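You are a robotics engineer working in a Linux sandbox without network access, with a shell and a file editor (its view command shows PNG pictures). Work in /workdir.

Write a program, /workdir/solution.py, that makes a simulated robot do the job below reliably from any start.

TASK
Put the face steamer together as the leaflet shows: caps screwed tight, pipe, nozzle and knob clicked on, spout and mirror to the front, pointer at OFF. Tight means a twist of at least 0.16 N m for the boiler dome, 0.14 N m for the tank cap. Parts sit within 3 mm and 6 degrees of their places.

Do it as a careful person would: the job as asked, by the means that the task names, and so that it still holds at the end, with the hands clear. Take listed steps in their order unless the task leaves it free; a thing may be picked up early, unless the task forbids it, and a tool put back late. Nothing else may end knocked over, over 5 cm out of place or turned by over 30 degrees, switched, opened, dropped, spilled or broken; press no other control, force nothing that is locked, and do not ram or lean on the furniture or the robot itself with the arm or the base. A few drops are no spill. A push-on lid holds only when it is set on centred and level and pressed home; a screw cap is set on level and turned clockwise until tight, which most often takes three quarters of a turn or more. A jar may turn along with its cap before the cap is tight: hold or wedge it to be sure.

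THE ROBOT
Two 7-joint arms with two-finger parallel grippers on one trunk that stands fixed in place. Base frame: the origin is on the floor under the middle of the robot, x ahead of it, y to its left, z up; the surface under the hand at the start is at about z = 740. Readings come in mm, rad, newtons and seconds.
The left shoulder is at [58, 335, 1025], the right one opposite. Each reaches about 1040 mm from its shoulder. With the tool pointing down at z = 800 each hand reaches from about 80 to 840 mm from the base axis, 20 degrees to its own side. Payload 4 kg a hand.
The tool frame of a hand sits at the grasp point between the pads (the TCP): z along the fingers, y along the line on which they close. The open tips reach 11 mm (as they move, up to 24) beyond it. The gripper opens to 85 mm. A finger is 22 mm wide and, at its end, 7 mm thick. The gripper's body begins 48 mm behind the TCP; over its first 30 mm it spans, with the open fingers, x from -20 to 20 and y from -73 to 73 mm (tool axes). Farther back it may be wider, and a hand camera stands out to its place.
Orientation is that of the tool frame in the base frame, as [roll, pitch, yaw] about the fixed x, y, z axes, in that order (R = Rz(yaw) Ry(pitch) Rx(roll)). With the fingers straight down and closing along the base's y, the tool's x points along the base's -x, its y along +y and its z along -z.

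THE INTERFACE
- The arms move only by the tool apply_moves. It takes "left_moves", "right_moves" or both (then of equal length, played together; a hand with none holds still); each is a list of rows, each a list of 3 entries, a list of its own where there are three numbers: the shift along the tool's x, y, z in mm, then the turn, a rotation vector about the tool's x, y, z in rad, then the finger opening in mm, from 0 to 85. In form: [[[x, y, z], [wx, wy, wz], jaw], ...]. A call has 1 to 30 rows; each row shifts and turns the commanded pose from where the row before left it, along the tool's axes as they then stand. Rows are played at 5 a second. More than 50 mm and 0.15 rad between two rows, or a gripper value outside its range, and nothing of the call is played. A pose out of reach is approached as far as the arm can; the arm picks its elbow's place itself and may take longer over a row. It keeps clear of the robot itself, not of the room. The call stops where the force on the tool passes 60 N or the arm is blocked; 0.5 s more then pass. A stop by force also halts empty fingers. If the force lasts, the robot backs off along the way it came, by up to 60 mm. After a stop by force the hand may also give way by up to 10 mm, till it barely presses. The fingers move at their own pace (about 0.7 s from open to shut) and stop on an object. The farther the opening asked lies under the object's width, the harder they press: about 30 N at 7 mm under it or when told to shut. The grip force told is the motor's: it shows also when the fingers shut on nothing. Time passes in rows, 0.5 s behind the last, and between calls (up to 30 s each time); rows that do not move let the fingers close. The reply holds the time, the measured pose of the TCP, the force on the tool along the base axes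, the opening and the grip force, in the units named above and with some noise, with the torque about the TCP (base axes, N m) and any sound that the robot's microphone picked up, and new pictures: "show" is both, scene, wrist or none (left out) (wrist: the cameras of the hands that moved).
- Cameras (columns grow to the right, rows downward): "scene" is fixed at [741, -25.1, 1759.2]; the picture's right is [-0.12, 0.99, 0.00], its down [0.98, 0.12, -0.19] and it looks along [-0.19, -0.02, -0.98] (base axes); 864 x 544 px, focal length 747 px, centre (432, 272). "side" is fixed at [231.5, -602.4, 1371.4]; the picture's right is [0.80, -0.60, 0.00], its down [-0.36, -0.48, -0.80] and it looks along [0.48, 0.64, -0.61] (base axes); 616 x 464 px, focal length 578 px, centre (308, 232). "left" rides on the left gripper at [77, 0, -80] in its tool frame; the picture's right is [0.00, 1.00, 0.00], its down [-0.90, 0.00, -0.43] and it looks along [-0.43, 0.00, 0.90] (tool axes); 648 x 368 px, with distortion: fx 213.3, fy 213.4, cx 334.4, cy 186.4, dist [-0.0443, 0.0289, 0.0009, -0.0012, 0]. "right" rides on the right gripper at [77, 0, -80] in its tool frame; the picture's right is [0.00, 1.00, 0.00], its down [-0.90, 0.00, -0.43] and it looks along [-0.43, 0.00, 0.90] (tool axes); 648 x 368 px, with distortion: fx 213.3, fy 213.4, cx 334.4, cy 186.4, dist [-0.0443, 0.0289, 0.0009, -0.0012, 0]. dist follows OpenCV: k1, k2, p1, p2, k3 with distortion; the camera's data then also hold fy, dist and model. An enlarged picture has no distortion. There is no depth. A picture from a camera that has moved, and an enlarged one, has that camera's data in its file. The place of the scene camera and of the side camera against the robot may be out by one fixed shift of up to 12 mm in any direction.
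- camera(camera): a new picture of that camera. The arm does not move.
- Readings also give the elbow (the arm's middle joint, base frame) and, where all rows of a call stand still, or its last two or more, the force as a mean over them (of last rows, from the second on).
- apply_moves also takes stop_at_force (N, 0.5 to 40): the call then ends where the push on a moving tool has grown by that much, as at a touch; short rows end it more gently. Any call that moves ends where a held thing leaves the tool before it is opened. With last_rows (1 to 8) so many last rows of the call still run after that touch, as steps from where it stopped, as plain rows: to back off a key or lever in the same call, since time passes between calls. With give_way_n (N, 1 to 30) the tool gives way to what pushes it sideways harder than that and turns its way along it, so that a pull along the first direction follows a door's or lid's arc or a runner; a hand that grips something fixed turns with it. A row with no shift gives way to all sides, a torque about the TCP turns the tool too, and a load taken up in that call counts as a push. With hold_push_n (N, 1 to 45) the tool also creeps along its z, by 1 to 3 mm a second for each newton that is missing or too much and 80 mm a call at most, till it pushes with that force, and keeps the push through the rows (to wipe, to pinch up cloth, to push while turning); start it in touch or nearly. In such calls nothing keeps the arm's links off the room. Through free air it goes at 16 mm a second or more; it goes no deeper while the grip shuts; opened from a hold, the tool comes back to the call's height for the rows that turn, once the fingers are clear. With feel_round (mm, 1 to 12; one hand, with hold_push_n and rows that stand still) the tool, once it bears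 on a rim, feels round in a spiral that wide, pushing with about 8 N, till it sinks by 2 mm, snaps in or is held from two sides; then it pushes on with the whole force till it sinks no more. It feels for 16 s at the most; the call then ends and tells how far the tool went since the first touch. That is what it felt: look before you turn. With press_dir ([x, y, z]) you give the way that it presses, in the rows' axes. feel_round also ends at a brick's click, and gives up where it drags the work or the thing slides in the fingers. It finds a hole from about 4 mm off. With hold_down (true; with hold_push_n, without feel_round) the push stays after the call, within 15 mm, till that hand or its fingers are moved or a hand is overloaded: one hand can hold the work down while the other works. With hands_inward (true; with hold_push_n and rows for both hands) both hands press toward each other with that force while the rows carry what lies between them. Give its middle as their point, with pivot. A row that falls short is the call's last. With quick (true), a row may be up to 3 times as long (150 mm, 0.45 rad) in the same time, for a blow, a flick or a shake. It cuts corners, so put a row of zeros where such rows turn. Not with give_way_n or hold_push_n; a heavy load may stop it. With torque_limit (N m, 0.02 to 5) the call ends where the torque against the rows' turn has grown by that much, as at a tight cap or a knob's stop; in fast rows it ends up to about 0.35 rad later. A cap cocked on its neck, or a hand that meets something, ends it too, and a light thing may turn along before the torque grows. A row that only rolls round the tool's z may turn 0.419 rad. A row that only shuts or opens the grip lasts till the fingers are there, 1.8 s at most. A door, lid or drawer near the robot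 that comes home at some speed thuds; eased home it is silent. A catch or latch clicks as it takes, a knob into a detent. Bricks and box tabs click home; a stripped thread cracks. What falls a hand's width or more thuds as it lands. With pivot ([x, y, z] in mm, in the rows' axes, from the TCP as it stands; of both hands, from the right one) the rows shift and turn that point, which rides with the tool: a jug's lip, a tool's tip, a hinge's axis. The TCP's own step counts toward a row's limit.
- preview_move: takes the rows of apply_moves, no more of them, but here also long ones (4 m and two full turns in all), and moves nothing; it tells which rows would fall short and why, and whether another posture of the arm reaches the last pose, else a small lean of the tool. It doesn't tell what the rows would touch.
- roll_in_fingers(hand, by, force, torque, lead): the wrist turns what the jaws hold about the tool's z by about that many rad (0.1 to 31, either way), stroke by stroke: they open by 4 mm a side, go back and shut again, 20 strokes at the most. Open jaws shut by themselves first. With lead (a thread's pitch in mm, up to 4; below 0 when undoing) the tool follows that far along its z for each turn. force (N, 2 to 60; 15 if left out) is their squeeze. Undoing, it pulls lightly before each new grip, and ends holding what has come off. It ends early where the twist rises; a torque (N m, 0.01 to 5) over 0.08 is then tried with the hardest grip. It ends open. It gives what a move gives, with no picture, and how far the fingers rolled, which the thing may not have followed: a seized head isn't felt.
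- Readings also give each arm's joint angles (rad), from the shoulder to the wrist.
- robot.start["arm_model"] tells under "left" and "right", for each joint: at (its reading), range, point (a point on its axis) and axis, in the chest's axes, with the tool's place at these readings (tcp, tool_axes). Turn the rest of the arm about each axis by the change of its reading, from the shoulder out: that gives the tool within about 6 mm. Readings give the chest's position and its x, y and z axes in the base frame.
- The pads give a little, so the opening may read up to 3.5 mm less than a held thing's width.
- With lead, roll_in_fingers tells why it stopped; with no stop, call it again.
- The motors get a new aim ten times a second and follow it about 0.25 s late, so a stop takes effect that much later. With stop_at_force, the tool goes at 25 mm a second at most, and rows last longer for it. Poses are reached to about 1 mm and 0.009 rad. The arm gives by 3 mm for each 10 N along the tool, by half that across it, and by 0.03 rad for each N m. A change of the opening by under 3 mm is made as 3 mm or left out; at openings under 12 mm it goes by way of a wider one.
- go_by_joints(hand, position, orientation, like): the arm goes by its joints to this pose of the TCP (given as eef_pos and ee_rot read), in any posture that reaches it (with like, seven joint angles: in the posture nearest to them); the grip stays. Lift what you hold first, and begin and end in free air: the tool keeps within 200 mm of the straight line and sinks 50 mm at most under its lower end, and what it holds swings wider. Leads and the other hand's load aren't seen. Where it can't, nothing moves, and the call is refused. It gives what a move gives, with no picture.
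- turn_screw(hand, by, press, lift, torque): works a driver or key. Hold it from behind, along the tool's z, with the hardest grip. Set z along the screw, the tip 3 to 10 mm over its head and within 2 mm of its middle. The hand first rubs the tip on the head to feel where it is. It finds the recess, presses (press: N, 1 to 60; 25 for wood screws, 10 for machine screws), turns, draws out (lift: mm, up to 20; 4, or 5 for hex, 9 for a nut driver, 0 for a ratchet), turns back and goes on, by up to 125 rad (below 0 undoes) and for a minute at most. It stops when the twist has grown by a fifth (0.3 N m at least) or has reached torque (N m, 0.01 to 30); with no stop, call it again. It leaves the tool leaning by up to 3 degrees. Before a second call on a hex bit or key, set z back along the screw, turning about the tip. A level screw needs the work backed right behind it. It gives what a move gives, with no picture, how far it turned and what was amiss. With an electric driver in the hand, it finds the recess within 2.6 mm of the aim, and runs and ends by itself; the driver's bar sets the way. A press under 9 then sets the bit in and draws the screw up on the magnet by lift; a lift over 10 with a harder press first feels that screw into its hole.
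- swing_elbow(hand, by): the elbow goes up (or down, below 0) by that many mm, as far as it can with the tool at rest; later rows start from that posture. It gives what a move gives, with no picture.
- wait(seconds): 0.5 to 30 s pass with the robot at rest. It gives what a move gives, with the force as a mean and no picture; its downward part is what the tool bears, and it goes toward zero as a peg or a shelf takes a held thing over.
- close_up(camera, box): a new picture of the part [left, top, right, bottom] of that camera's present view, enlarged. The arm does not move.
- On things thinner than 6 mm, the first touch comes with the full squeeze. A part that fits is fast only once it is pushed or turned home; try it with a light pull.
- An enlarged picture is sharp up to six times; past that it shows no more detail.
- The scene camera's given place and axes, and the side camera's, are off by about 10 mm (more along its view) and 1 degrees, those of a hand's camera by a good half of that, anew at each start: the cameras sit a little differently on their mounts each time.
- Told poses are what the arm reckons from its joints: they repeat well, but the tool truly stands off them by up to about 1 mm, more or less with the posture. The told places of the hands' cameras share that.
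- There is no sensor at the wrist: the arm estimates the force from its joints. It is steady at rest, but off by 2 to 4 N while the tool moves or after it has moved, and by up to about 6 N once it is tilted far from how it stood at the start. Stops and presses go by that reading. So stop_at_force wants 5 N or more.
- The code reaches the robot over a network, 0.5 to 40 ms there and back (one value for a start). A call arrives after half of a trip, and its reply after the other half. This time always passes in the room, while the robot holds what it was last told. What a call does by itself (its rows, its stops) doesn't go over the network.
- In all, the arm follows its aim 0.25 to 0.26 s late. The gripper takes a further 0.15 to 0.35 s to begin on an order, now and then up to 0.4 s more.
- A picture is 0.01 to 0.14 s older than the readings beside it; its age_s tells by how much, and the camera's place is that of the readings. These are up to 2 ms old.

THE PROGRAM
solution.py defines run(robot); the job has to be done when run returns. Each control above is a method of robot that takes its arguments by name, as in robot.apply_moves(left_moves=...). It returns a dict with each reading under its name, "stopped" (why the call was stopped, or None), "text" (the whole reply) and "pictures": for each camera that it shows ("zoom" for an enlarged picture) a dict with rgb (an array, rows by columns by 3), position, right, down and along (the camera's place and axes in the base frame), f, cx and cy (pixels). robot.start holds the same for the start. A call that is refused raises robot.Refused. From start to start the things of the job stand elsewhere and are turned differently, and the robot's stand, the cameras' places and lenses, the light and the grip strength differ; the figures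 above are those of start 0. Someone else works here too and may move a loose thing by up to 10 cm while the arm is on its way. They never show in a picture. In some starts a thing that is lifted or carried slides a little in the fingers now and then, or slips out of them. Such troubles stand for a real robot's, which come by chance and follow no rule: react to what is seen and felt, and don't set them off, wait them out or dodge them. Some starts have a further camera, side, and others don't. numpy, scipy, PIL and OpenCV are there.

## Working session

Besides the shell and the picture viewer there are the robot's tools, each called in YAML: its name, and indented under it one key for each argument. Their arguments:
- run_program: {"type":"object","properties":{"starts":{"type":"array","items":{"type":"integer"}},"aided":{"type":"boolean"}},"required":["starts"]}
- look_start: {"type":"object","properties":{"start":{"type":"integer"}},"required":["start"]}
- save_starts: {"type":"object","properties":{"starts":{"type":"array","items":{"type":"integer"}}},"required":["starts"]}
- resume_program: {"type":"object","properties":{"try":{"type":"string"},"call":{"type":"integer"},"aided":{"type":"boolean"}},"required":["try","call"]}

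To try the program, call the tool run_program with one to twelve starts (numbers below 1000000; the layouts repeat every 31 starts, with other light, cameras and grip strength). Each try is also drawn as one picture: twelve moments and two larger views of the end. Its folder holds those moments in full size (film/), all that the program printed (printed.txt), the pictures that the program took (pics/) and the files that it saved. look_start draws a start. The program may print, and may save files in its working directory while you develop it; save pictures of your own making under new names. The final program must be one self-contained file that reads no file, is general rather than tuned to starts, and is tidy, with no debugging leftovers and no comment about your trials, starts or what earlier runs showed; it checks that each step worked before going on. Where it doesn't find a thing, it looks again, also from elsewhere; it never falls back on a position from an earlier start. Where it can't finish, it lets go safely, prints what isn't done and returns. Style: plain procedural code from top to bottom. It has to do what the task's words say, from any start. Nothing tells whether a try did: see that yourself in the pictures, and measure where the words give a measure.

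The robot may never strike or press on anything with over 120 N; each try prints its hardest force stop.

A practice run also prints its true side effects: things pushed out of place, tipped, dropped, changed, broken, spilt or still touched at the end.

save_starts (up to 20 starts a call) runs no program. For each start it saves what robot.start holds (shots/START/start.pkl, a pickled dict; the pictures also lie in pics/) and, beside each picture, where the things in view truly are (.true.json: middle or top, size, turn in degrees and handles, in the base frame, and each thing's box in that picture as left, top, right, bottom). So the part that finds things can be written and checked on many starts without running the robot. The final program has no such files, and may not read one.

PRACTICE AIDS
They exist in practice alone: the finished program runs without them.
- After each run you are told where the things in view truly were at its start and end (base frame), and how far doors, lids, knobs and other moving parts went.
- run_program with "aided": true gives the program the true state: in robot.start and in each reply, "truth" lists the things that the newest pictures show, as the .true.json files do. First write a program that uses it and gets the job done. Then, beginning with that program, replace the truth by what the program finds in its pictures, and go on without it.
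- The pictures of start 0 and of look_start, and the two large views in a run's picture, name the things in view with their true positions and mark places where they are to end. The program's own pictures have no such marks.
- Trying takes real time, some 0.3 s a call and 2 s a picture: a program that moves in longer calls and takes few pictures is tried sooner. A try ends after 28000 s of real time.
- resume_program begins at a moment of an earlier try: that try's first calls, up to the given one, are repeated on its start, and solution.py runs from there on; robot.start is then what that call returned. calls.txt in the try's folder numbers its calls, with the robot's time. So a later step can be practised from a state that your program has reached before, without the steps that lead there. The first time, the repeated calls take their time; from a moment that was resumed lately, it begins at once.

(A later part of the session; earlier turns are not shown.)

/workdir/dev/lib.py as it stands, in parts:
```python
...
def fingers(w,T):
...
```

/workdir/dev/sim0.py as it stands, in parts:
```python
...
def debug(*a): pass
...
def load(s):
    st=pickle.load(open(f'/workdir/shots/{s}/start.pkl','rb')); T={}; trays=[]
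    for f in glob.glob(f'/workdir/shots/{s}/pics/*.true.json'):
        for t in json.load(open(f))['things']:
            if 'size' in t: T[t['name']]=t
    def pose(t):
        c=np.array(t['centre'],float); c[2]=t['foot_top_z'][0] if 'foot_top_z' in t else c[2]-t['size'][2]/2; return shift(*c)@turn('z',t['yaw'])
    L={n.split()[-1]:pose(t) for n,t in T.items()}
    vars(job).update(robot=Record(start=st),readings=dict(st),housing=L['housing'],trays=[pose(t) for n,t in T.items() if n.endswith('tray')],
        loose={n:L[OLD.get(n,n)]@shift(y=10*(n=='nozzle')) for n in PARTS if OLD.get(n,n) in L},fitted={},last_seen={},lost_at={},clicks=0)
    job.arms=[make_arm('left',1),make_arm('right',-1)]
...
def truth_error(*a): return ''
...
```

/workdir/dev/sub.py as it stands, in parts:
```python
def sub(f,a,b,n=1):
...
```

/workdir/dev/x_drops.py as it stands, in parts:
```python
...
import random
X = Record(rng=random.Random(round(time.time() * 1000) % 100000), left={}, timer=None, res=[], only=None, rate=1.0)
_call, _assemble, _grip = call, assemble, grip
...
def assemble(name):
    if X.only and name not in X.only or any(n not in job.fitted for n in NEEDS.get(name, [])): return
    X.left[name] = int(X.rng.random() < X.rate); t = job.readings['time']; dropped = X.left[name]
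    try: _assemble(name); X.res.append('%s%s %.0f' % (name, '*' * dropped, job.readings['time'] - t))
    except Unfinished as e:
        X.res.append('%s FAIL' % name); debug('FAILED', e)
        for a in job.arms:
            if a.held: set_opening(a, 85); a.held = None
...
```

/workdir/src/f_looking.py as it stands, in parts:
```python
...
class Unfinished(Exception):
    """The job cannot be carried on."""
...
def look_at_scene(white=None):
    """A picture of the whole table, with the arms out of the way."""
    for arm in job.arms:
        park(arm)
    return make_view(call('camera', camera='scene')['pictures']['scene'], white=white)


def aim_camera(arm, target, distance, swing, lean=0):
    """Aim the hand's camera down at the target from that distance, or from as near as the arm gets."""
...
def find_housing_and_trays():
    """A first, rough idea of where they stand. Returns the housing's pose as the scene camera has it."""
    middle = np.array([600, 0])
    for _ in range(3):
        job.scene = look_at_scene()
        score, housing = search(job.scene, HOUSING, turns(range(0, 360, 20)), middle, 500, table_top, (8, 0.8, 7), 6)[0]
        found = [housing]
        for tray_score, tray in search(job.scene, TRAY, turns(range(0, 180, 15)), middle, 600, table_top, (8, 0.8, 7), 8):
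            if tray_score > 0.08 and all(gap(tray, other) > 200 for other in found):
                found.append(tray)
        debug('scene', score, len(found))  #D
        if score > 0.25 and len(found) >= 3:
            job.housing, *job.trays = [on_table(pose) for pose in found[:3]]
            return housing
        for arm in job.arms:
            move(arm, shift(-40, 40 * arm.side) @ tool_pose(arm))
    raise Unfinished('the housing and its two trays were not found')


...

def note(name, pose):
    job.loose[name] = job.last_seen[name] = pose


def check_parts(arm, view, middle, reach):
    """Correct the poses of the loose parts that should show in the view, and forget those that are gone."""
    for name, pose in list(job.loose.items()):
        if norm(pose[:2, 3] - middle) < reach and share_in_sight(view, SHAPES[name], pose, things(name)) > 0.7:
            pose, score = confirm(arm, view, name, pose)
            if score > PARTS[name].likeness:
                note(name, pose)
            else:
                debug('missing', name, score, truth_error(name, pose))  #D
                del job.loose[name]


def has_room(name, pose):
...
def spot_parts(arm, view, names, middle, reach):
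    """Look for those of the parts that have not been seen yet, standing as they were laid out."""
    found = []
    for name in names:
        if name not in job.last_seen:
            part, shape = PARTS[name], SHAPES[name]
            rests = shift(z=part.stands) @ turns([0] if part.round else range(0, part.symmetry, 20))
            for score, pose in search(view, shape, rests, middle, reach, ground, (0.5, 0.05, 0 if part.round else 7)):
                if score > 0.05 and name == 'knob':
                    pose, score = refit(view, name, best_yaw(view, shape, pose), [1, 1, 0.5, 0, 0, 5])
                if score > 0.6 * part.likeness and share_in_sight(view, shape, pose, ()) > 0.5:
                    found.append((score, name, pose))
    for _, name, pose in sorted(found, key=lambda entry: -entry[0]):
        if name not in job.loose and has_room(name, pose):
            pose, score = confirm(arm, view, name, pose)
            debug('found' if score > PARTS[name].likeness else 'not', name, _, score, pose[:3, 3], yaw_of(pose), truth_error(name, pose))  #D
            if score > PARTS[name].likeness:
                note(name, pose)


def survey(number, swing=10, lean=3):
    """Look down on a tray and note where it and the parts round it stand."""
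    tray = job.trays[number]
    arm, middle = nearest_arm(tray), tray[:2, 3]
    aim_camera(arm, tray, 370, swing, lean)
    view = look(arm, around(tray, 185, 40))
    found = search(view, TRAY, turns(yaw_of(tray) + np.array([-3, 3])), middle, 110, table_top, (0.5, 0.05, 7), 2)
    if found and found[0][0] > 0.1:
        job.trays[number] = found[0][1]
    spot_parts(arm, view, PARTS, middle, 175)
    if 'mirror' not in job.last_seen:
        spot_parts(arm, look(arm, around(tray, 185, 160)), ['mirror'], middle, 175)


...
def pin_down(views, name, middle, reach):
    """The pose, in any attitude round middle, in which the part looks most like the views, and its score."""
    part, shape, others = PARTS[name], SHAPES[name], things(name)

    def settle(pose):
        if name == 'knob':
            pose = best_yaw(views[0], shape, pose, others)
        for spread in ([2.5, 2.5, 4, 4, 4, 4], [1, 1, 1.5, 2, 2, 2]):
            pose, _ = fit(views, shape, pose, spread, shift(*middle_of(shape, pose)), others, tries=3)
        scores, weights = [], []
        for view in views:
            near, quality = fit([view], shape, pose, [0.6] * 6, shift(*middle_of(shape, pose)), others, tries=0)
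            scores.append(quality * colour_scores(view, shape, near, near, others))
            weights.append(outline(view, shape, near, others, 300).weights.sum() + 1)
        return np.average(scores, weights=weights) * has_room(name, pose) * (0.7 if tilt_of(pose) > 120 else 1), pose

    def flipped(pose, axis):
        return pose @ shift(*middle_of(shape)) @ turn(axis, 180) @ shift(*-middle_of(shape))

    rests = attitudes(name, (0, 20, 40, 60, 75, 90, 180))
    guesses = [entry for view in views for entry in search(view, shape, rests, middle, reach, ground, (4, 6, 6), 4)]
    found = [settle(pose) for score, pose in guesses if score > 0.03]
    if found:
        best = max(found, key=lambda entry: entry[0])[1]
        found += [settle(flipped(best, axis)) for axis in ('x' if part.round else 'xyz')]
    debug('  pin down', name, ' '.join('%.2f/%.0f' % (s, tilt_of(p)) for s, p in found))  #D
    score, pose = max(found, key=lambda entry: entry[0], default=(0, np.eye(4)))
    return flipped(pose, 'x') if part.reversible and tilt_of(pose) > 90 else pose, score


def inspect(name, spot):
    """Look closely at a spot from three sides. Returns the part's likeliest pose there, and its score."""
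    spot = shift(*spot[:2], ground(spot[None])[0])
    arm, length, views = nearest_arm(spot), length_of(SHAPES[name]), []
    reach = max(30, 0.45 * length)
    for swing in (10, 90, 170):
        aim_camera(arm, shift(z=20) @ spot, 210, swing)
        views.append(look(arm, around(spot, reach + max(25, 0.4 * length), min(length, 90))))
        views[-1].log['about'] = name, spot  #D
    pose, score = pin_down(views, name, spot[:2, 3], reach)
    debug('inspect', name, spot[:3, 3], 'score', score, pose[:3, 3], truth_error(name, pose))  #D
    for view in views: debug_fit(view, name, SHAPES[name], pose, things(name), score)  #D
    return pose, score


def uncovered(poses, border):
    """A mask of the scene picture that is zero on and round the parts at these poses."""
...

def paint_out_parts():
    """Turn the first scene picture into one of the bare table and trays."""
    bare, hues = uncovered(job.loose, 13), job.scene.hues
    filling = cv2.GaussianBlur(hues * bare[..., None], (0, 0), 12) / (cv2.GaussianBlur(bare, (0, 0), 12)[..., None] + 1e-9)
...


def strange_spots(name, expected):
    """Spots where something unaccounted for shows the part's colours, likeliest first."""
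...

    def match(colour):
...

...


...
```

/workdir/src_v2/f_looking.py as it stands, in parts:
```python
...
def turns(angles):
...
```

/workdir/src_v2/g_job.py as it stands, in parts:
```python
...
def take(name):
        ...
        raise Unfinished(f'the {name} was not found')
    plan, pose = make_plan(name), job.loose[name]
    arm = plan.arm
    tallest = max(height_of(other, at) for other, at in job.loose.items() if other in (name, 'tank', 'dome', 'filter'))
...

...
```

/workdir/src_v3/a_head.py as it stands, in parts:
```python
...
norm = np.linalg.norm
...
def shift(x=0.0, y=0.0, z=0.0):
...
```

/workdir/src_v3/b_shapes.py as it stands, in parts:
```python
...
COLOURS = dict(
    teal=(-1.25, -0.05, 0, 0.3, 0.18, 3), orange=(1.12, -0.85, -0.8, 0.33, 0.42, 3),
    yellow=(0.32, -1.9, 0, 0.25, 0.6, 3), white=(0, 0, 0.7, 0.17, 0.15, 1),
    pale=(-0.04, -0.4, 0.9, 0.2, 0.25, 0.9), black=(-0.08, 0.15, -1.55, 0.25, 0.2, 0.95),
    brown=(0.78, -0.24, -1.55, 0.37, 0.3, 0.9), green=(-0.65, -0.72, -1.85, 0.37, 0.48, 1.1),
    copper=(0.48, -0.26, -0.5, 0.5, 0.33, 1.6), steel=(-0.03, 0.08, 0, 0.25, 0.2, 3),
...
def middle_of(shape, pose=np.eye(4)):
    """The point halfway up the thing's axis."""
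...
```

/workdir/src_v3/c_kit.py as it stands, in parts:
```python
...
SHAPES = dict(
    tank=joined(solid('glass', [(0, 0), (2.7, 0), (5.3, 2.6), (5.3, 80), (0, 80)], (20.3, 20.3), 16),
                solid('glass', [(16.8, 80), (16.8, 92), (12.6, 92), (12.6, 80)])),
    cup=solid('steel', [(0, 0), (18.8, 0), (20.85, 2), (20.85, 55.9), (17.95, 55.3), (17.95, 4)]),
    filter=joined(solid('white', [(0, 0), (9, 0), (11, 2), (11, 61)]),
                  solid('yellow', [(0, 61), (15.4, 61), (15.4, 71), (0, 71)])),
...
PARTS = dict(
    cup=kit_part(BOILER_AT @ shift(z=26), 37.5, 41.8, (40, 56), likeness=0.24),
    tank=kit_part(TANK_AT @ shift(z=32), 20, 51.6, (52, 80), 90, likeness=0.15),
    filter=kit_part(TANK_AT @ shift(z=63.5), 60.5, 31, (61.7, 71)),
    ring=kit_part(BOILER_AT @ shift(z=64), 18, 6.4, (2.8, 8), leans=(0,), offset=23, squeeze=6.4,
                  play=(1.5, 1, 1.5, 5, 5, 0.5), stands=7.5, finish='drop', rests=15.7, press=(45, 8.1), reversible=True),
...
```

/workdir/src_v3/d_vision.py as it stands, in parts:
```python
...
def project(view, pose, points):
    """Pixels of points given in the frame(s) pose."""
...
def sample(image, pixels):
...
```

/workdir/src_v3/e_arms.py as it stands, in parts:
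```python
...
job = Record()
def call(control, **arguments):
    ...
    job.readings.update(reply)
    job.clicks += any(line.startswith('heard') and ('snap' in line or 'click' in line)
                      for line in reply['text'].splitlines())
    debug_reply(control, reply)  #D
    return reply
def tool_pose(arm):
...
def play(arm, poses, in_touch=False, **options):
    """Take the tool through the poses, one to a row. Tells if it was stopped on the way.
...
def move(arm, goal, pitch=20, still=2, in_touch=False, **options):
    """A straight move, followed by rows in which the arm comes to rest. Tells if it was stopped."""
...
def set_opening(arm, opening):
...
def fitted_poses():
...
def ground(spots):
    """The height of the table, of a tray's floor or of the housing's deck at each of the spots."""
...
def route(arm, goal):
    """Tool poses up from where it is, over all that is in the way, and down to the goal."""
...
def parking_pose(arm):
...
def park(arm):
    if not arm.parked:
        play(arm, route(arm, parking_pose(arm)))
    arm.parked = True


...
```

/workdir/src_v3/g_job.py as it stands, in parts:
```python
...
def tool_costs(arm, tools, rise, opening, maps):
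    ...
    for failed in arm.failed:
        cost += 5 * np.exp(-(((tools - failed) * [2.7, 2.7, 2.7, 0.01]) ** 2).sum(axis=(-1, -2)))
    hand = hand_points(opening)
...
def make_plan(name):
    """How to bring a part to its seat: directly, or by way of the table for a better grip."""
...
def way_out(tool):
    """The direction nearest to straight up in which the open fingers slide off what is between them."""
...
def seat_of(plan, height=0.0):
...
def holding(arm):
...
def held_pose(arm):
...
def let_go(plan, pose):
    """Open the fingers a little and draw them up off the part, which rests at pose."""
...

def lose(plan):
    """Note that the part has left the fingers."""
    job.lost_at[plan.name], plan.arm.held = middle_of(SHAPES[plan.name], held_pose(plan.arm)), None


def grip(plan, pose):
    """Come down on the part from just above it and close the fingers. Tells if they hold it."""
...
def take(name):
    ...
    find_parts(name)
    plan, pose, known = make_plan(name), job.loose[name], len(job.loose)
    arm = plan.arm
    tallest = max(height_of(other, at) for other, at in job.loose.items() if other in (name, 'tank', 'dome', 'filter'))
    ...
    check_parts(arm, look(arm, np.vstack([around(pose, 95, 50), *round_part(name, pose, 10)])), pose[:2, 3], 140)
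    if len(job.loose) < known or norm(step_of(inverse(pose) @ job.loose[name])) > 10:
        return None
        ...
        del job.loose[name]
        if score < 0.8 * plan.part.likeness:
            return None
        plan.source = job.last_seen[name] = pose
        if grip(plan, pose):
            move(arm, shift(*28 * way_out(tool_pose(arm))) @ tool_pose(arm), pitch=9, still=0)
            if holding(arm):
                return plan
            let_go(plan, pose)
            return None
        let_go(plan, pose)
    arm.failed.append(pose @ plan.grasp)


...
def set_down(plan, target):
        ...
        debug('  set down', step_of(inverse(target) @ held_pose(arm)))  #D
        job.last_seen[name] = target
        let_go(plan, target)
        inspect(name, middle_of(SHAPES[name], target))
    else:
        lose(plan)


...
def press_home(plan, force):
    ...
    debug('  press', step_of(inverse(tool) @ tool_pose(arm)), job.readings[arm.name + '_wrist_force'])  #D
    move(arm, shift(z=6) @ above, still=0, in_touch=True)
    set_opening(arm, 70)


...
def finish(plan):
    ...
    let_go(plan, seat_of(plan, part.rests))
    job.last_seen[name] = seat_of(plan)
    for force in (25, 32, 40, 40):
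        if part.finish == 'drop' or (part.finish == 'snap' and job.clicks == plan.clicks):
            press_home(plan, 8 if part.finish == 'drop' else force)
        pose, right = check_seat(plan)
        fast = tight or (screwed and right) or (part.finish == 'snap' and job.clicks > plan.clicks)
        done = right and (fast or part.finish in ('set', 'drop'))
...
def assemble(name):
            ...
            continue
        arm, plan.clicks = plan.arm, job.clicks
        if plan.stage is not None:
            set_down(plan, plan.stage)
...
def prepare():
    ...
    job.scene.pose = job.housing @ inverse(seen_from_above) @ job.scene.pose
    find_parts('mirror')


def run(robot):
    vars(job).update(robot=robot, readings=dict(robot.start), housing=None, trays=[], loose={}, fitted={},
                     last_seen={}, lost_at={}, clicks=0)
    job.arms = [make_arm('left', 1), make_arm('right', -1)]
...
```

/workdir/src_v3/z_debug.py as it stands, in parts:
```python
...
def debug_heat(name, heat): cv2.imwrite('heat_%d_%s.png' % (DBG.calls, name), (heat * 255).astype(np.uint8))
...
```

```bash
cd /workdir && grep -l "heard: pop" runs/*/dbg.txt runs/*/printed.txt; f=$(grep -l "heard: pop" runs/018*/dbg.txt); grep -B14 -A22 "heard: pop" $f | grep -v "  held" | cut -c1-190; ls $(dirname $f) | grep -v heat
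```

```text
runs/018_start97/dbg.txt
[1030 2670]   grip 40.00 24.30 [-0.   -0.15  0.24  0.01 -0.2   0.13]
[1032 2674]    miss [-0.11  1.39 -0.37  0.08  0.12  0.21] [0.202, 1.199, -1.433, 0.792, 1.339, 1.676, 2.023]
[1033 2674]        chose 0.63 w 40.00 true-est [-1.3  0.4  0.1] tilt 0/0 yaw 0
[1033 2674]   housing 0.52 [ 0.29  0.77  0.32 -0.    0.   -0.16]
[1035 2676]        chose 0.64 w 40.00 true-est [-0.7  0.5  0.3] tilt 0/0 yaw 0
[1035 2676]   housing 0.55 [ 0.08  0.07  0.12 -0.    0.   -0.14]
[1036 2677]   aim [-0.6   0.21 24.82  0.1   0.15  0.12]
[1039 2681]   down [ 0.19  0.08  0.6   0.13 -0.33  0.22] [-1.5, -0.5, 4.6]
[1043 2690]    ! heard: snap
[1043 2690]   press [-0.09 -0.29  2.28 -0.28 -0.08  0.27] [-4.5, 1.4, 22.0]
[1044 2691]    ! heard: pop | stopped in row 3 (left hand): the held thing left the tool
[1046 2692]   housing 0.60 [-0.08  0.15 -0.12 -0.    0.   -0.1 ]
[1046 2692]   check 0.48/0.48 [-0.23 -0.04  0.65 -0.18 -0.17 -0.  ] [-0.16 -0.05  0.92 -0.17 -0.07 -0.  ] true-est [-0.7  0.7  1.1] tilt 0/0 yaw 0
[1046 2692] The pipe is in place.
[1046 2692] ===== nozzle real 4661 cpu 629
[1046 2692] plan nozzle left cost 5.9 w 42.0 lean -12 tilt 0->0 tool 12/0->12/0 wind 111->195 bend 47->64  
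[1048 2699]   doubt cucumber 0.18
[1051 2702]   hover 0.71 [ 0.1  -0.15  0.41  0.   -0.01 -0.05] true-est [-0.1  0.2 -0.3] tilt 0/0 yaw 0
[1054 2708]   grip 41.60 25.20 [ 0.14 -0.29  0.01  0.02  0.21  0.39]
[1056 2710]    ! DROPPED nozzle [678.01 250.49 791.79]
[1057 2711]    miss [ -76.49 -243.01  130.34   -8.65    0.14   39.24] [-0.473, 1.274, -1.361, 1.265, 1.168, 1.262, 0.26]
[1059 2716]   spot [668. 296. 764.] 0.27
[1059 2716]   spot [ 316. -580.  760.] 0.25
[1059 2716]   spot [ 240. -516.  760.] 0.24
[1059 2716]   spot [ 360. -520.  760.] 0.18
[1061 2722]    miss [ 0.63  0.05 -1.16  0.32 -0.11  0.  ] [-0.445, 1.23, -1.623, 1.182, 1.269, 1.738, 2.26]
[1066 2730]   pin down nozzle 0.73/0 0.73/0 0.17/34 0.33/59 0.73/0 0.11/88 0.15/89 0.07/58 0.73/0 0.26/88 0.06/36 0.09/77 0.06/180 0.06/178 0.10/0
[1066 2730] inspect nozzle [668. 296. 744.] score 0.73 [684.14 271.55 744.29] true-est [-0.2  0.3 -0.2] tilt 0/0 yaw 1
[1066 2730] plan nozzle left cost 5.9 w 42.0 lean -12 tilt 0->0 tool 12/0->12/0 wind 110->195 bend 48->64  
[1067 2743]    miss [ 0.61 -0.34  0.65  0.44  0.01 -0.42] [-0.543, 1.255, -1.435, 1.309, 1.166, 1.326, 0.337]
[1068 2743]   doubt nozzle 0.00
[1069 2743] missing nozzle 0.00 true-est [-83.4 -31.   -0.2] tilt 0/0 yaw -12
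[1071 2748]   spot [596. 240. 764.] 0.83
calls.txt
dbg.txt
film
film.png
log.pkl
pics
printed.txt
solution.py
```

```bash
cd /workdir && grep -h -B3 -A3 "snap, snap" runs/018*/dbg.txt | cut -c1-150; cat runs/0*/dbg.txt runs/01[0-7]*/printed.txt | grep -o "heard: [a-z, ]*" | sort | uniq -c; grep -h "  press " runs/018*/dbg.txt runs/017*/printed.txt | awk '{print}' | sed 's/.*press//' | cut -c1-80 | shuf -n 12 --random-source=/bin/ls
```

```text
[1094 2795]   held 0.71 [ 0.13 -0.   -0.02 -0.19 -0.41 -0.08]
[1094 2795]   held 0.72 [ 0.21  0.   -0.11 -0.19 -0.4  -0.09]
[1094 2795]        chose 0.72 w 41.60 true-est [ 0.1  0.7 -0.1] tilt 1/0 yaw 0
[1098 2803]    ! heard: snap, snap
[1098 2803]   press [-0.64 -0.31  0.57 -0.25  0.6   0.18] [-4.4, 0.8, 22.5]
[1101 2805]   housing 0.62 [-0.09  0.11 -0.13  0.01  0.    0.02]
[1101 2805]   check 0.55/0.57 [-0.22 -0.14 -0.45  0.09 -0.03 -0.96] [-0.3  -0.17 -0.65  0.24  0.02 -0.96] true-est [-0.7  1.4 -0.7] tilt 0/0 yaw -1
      1 heard: pop 
     64 heard: snap
      7 heard: snap 
      1 heard: snap, snap
     14 heard: thud
 [ 0.55 -0.58  1.76  0.02 -0.03  0.08] [-4.4, -3.3, 19.9]
 [ 0.2  -0.2  -1.09  0.11  0.6  -0.11] [-7.0, 1.8, 17.5]
 [ 0.33 -0.29  0.03 -0.19  0.43 -0.06] [-5.6, 4.0, 22.3]
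 [-0.09 -0.29  2.28 -0.28 -0.08  0.27] [-4.5, 1.4, 22.0]
 [-1.21 -1.06  1.07 -0.26 -0.42 -0.4 ] [-4.9, 2.4, 19.8]
 [-0.59 -0.09  1.9  -0.32 -0.11 -0.28] [-4.3, -2.9, 20.4]
 [-0.26  0.25 -0.37  0.17  0.78  0.15] [-6.4, 1.8, 18.1]
 [ 0.02 -0.75 -0.44 -0.21  0.   -0.34] [0.1, 0.0, 2.2]
 [ 0.11  0.2   1.47  0.32 -0.31  0.03] [-2.3, 2.7, 15.2]
 [-0.09  0.68  1.99 -0.48 -0.02  0.11] [-5.3, -4.8, 18.2]
 [-0.55  0.11 -0.09  0.09  0.11  0.21] [1.0, 1.9, 0.0]
 [-0.82 -1.1   2.55  0.21 -0.23  0.04] [-0.7, -1.0, 20.4]
```

```bash
cd /workdir && cat > /tmp/edit2.py <<'E'
exec(open('dev/sub.py').read())
sub('e_arms.py', '''    job.clicks += any(line.startswith('heard') and ('snap' in line or 'click' in line)
                      for line in reply['text'].splitlines())
''', '''    for line in reply['text'].splitlines():
        if line.startswith('heard'):
            job.snapped = (job.snapped or 'snap' in line or 'click' in line) and 'pop' not in line
''')
sub('e_arms.py', '''    if not arm.parked:
        play(arm, route(arm, parking_pose(arm)))
    arm.parked = True
''', '''    for _ in range(3):
        if not arm.parked:
            arm.opening = arm.opening if arm.held else 85
            arm.parked = not play(arm, route(arm, parking_pose(arm)))
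''')
sub('f_looking.py', '''def note(name, pose):
    job.loose[name] = job.last_seen[name] = pose
''', '''def trace(name, pose):
    """Remember where a part has been, as a place to look for it."""
    spot = middle_of(SHAPES[name], pose)
    job.traces[name] = [spot] + [earlier for earlier in job.traces.get(name, []) if norm((earlier - spot)[:2]) > 15][:2]


def note(name, pose):
    job.loose[name] = pose
    trace(name, pose)
''')
sub('f_looking.py', '''    """Correct the poses of the loose parts that should show in the view, and forget those that are gone."""
''', '''    """Correct the poses of the loose parts that should show in the view, and note those that are gone.

    A part that has been missed twice during one step is taken to be hard to see from here.
    """
''')
sub('f_looking.py', '''            else:
                debug('missing', name, score, truth_error(name, pose))  #D
                del job.loose[name]
''', '''            elif job.alarms.count(name) < 2:
                debug('missing', name, score, truth_error(name, pose))  #D
                job.alarms.append(name)
                job.missing.append(name)
                del job.loose[name]
''')
sub('f_looking.py', "        if name not in job.last_seen:\n            part, shape", "        if name not in job.traces:\n            part, shape")
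sub('f_looking.py', "if 'mirror' not in job.last_seen:", "if 'mirror' not in job.traces:")
sub('f_looking.py', "(0, 20, 40, 60, 75, 90, 180))", "(0, 20, 40, 60, 75, 90, 110, 130, 155, 180))")
sub('f_looking.py', '''def inspect(name, spot):
''', '''def inspect(name, spot, swings=(10, 90, 170)):
''')
sub('f_looking.py', "    for swing in (10, 90, 170):\n        aim_camera(arm, shift(z=20) @ spot", "    for swing in swings:\n        aim_camera(arm, shift(z=20) @ spot")
s=open('src/f_looking.py').read()
a=s.index('def strange_spots(')
new='''def strange_spots(name):
    """Spots where something unaccounted for shows the part's main colours, likeliest first."""
    now = look_at_scene(job.scene.white)

    def match(colour):
        return np.exp(-0.5 * (((now.hues - COLOURS[colour][:3]) / COLOURS[colour][3:]) ** 2).sum(axis=-1))

    colours, counts = np.unique(SHAPES[name]['spot_colours'], return_counts=True)
    alike = np.max([match(colour) for colour in colours[(counts > 0.15 * counts.sum()) & (colours != 'shiny')]], axis=0)
    change = np.clip(norm((now.hues - job.scene.hues) * [1, 1, 0.5], axis=2) / 0.2 - 0.7, 0.05, 1)
    heat = change * (0.1 + alike / (alike + 2 * match('blue') + 0.1)) * uncovered({**job.loose, **fitted_poses()}, 5)
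    spots = np.mgrid[200:960:4, -700:700:4].reshape(2, -1).T
    spots = np.c_[spots, ground(spots) + 20]
    pixels = project(job.scene, np.eye(4), spots).reshape(190, -1, 2)
    scores, found = sample(cv2.GaussianBlur(heat.astype(np.float32), (0, 0), 7), pixels).ravel(), []
    distance = np.min([norm((spots - spot)[:, :2], axis=1) for spot in job.traces.get(name, [job.housing[:3, 3]])], axis=0)
    scores = scores / (1 + (distance / 170) ** 2)
    while len(found) < 5:
        debug('  spot', spots[scores.argmax()], scores.max())  #D
        found.append(spots[scores.argmax()])
        scores[norm(spots - found[-1], axis=1) < 45] = -1
    debug_heat(name, heat)  #D
    return found


def likely_spots(name, first, thorough):
    """Yield the spots at which to look for a part."""
    yield from first
    traces, strange = job.traces.get(name, []), strange_spots(name)
    yield from strange[:2] + traces + strange[2:]
    if thorough and traces:
        yield from traces[0] + 58 * turns(range(0, 360, 60))[:, :3, 0]


def hunt(name, first=(), thorough=False):
    """Find a part that has been moved or has fallen, and note its pose. Tells if it was found."""
    likeness, visited, pose, score = PARTS[name].likeness, [], None, 0
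    for spot in likely_spots(name, first, thorough):
        if all(norm((spot - earlier)[:2]) > 15 for earlier in visited):
            visited.append(spot)
            sighting = inspect(name, spot, (40, 130, 200) if thorough else (10, 90, 170))
            pose, score = max((pose, score), sighting, key=lambda entry: entry[1])
        if score > (1.6 if len(visited) < 3 else 1.25) * likeness:
            break
    if score > (0.6 if thorough else 0.8) * likeness:
        note(name, pose)
    return name in job.loose


def find_parts(wanted):
    """Make sure of the wanted part's place, and look for any other that has gone from its own."""
    for (swing, lean), number in product(((70, 0), (30, 20)), range(len(job.trays))):
        if wanted not in job.traces:
            survey(number, swing, lean)
    while job.missing:
        hunt(job.missing.pop())
    if not (wanted in job.loose or hunt(wanted) or hunt(wanted, thorough=True)):
        raise Unfinished(f'the {wanted} was not found')
'''
open('src/f_looking.py','w').write(s[:a]+new)
sub('f_looking.py', "def inspect(name, spot, swings=(10, 90, 170)):", "def inspect(name, spot, swings):")

sub('g_job.py', "[2.7, 2.7, 2.7, 0.01]", "[2.7, 2.7, 2.7, 0.02]")
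sub('g_job.py', '''def lose(plan):
    """Note that the part has left the fingers."""
    job.lost_at[plan.name], plan.arm.held = middle_of(SHAPES[plan.name], held_pose(plan.arm)), None


''', '')
sub('g_job.py', "    plan, pose, known = make_plan(name), job.loose[name], len(job.loose)\n", "    plan, pose = make_plan(name), job.loose[name]\n")
sub('g_job.py', "    if len(job.loose) < known or norm(", "    if job.missing or norm(")
sub('g_job.py', '''        if score < 0.8 * plan.part.likeness:
            return None
        plan.source = job.last_seen[name] = pose
        if grip(plan, pose):
            move(arm, shift(*28 * way_out(tool_pose(arm))) @ tool_pose(arm), pitch=9, still=0)
            if holding(arm):
                return plan
            let_go(plan, pose)
            return None
        let_go(plan, pose)
    arm.failed.append(pose @ plan.grasp)
''', '''        if score > 0.8 * plan.part.likeness:
            plan.source, gripped = pose, grip(plan, pose)
            if gripped:
                move(arm, shift(*28 * way_out(tool_pose(arm))) @ tool_pose(arm), pitch=9, still=0)
                if holding(arm):
                    return plan
            let_go(plan, pose)
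            if gripped:
                return None
    arm.failed.append(job.loose.get(name, pose) @ plan.grasp)
''')
sub('g_job.py', "arm.failed.append(job.loose.get(name, pose) @ plan.grasp)", "arm.failed.append(pose @ plan.grasp)")
sub('g_job.py', '''        job.last_seen[name] = target
        let_go(plan, target)
        inspect(name, middle_of(SHAPES[name], target))
    else:
        lose(plan)
''', '''        trace(name, target)
        let_go(plan, target)
        hunt(name, first=job.traces[name][:1])
    else:
        trace(name, held_pose(arm))
        arm.held = None
''')
sub('g_job.py', '''    move(arm, shift(z=6) @ above, still=0, in_touch=True)
    set_opening(arm, 70)
''', '''    # Fingers that straddle a neck may have pinched it, so they ease off and open before they rise.
    move(arm, shift(z=0.5) @ tool_pose(arm), still=0, in_touch=True)
    set_opening(arm, 1.5 * opening)
    move(arm, shift(z=6) @ above, still=0, in_touch=True)
    set_opening(arm, 70)
''')
sub('g_job.py', "    job.last_seen[name] = seat_of(plan)\n", "    trace(name, seat_of(plan))\n")
sub('g_job.py', "(part.finish == 'snap' and job.clicks == plan.clicks)", "(part.finish == 'snap' and not job.snapped)")
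sub('g_job.py', "(part.finish == 'snap' and job.clicks > plan.clicks)", "(part.finish == 'snap' and job.snapped)")
sub('g_job.py', '''    for arm in job.arms:
        arm.failed = []
''', '''    job.alarms = []
    for arm in job.arms:
        arm.failed = []
''')
sub('g_job.py', "        arm, plan.clicks = plan.arm, job.clicks\n", "        arm, job.snapped = plan.arm, False\n")
sub('g_job.py', "    find_parts('mirror')\n", "    paint_out_parts()\n    find_parts('mirror')\n")
sub('g_job.py', "last_seen={}, lost_at={}, clicks=0)", "traces={}, missing=[], alarms=[], snapped=False)")
E
python3 /tmp/edit2.py && grep -n "last_seen\|lost_at\|clicks\|lose(" src/*.py dev/x_drops.py; sed -i 's/last_seen={},lost_at={},clicks=0/traces={},missing=[],alarms=[],snapped=False/' dev/sim0.py; cat dev/build.py
```

```text
import sys,glob,re,pickle
# build.py [final] | [debug [run_dir part]]
extra=''
if '-x' in sys.argv: i=sys.argv.index('-x'); extra=open(sys.argv[i+1]).read(); del sys.argv[i:i+2]
parts=sorted(glob.glob('/workdir/src/[a-y]_*.py')); s=''.join(open(p).read() for p in parts)
if sys.argv[1:2]==['final']:
    s=''.join(l for l in s.splitlines(True) if not l.rstrip().endswith('#D'))
else:
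    res=None
    if len(sys.argv)>2:
        L=pickle.load(open(sys.argv[2]+'/log.pkl','rb')); res=L['states'][sys.argv[3]]; print('resume at call',pickle.loads(res)['calls']); res=pickle.dumps((res,*L['scene']))
    am=pickle.load(open('/workdir/shots/0/start.pkl','rb'))['arm_model']
    s+='\nRESUME=%r\nARM_MODEL=%r\n'%(res,am)+open('/workdir/src/z_debug.py').read()+extra
open('/workdir/solution.py','w').write(s); compile(s,'s','exec'); print(len(s.splitlines()),'lines')
```

```bash
cd /workdir && sed -i "s/only=None, rate=1.0)/only=None, rate=0.4, rates=dict(tank=1, mirror=0, cup=0.7, dome=0.7, ring=0.7))/; s/int(X.rng.random() < X.rate)/int(X.rng.random() < X.rates.get(name, X.rate))/" dev/x_drops.py && python3 dev/build.py debug -x dev/x_drops.py
```

```text
1773 lines
```

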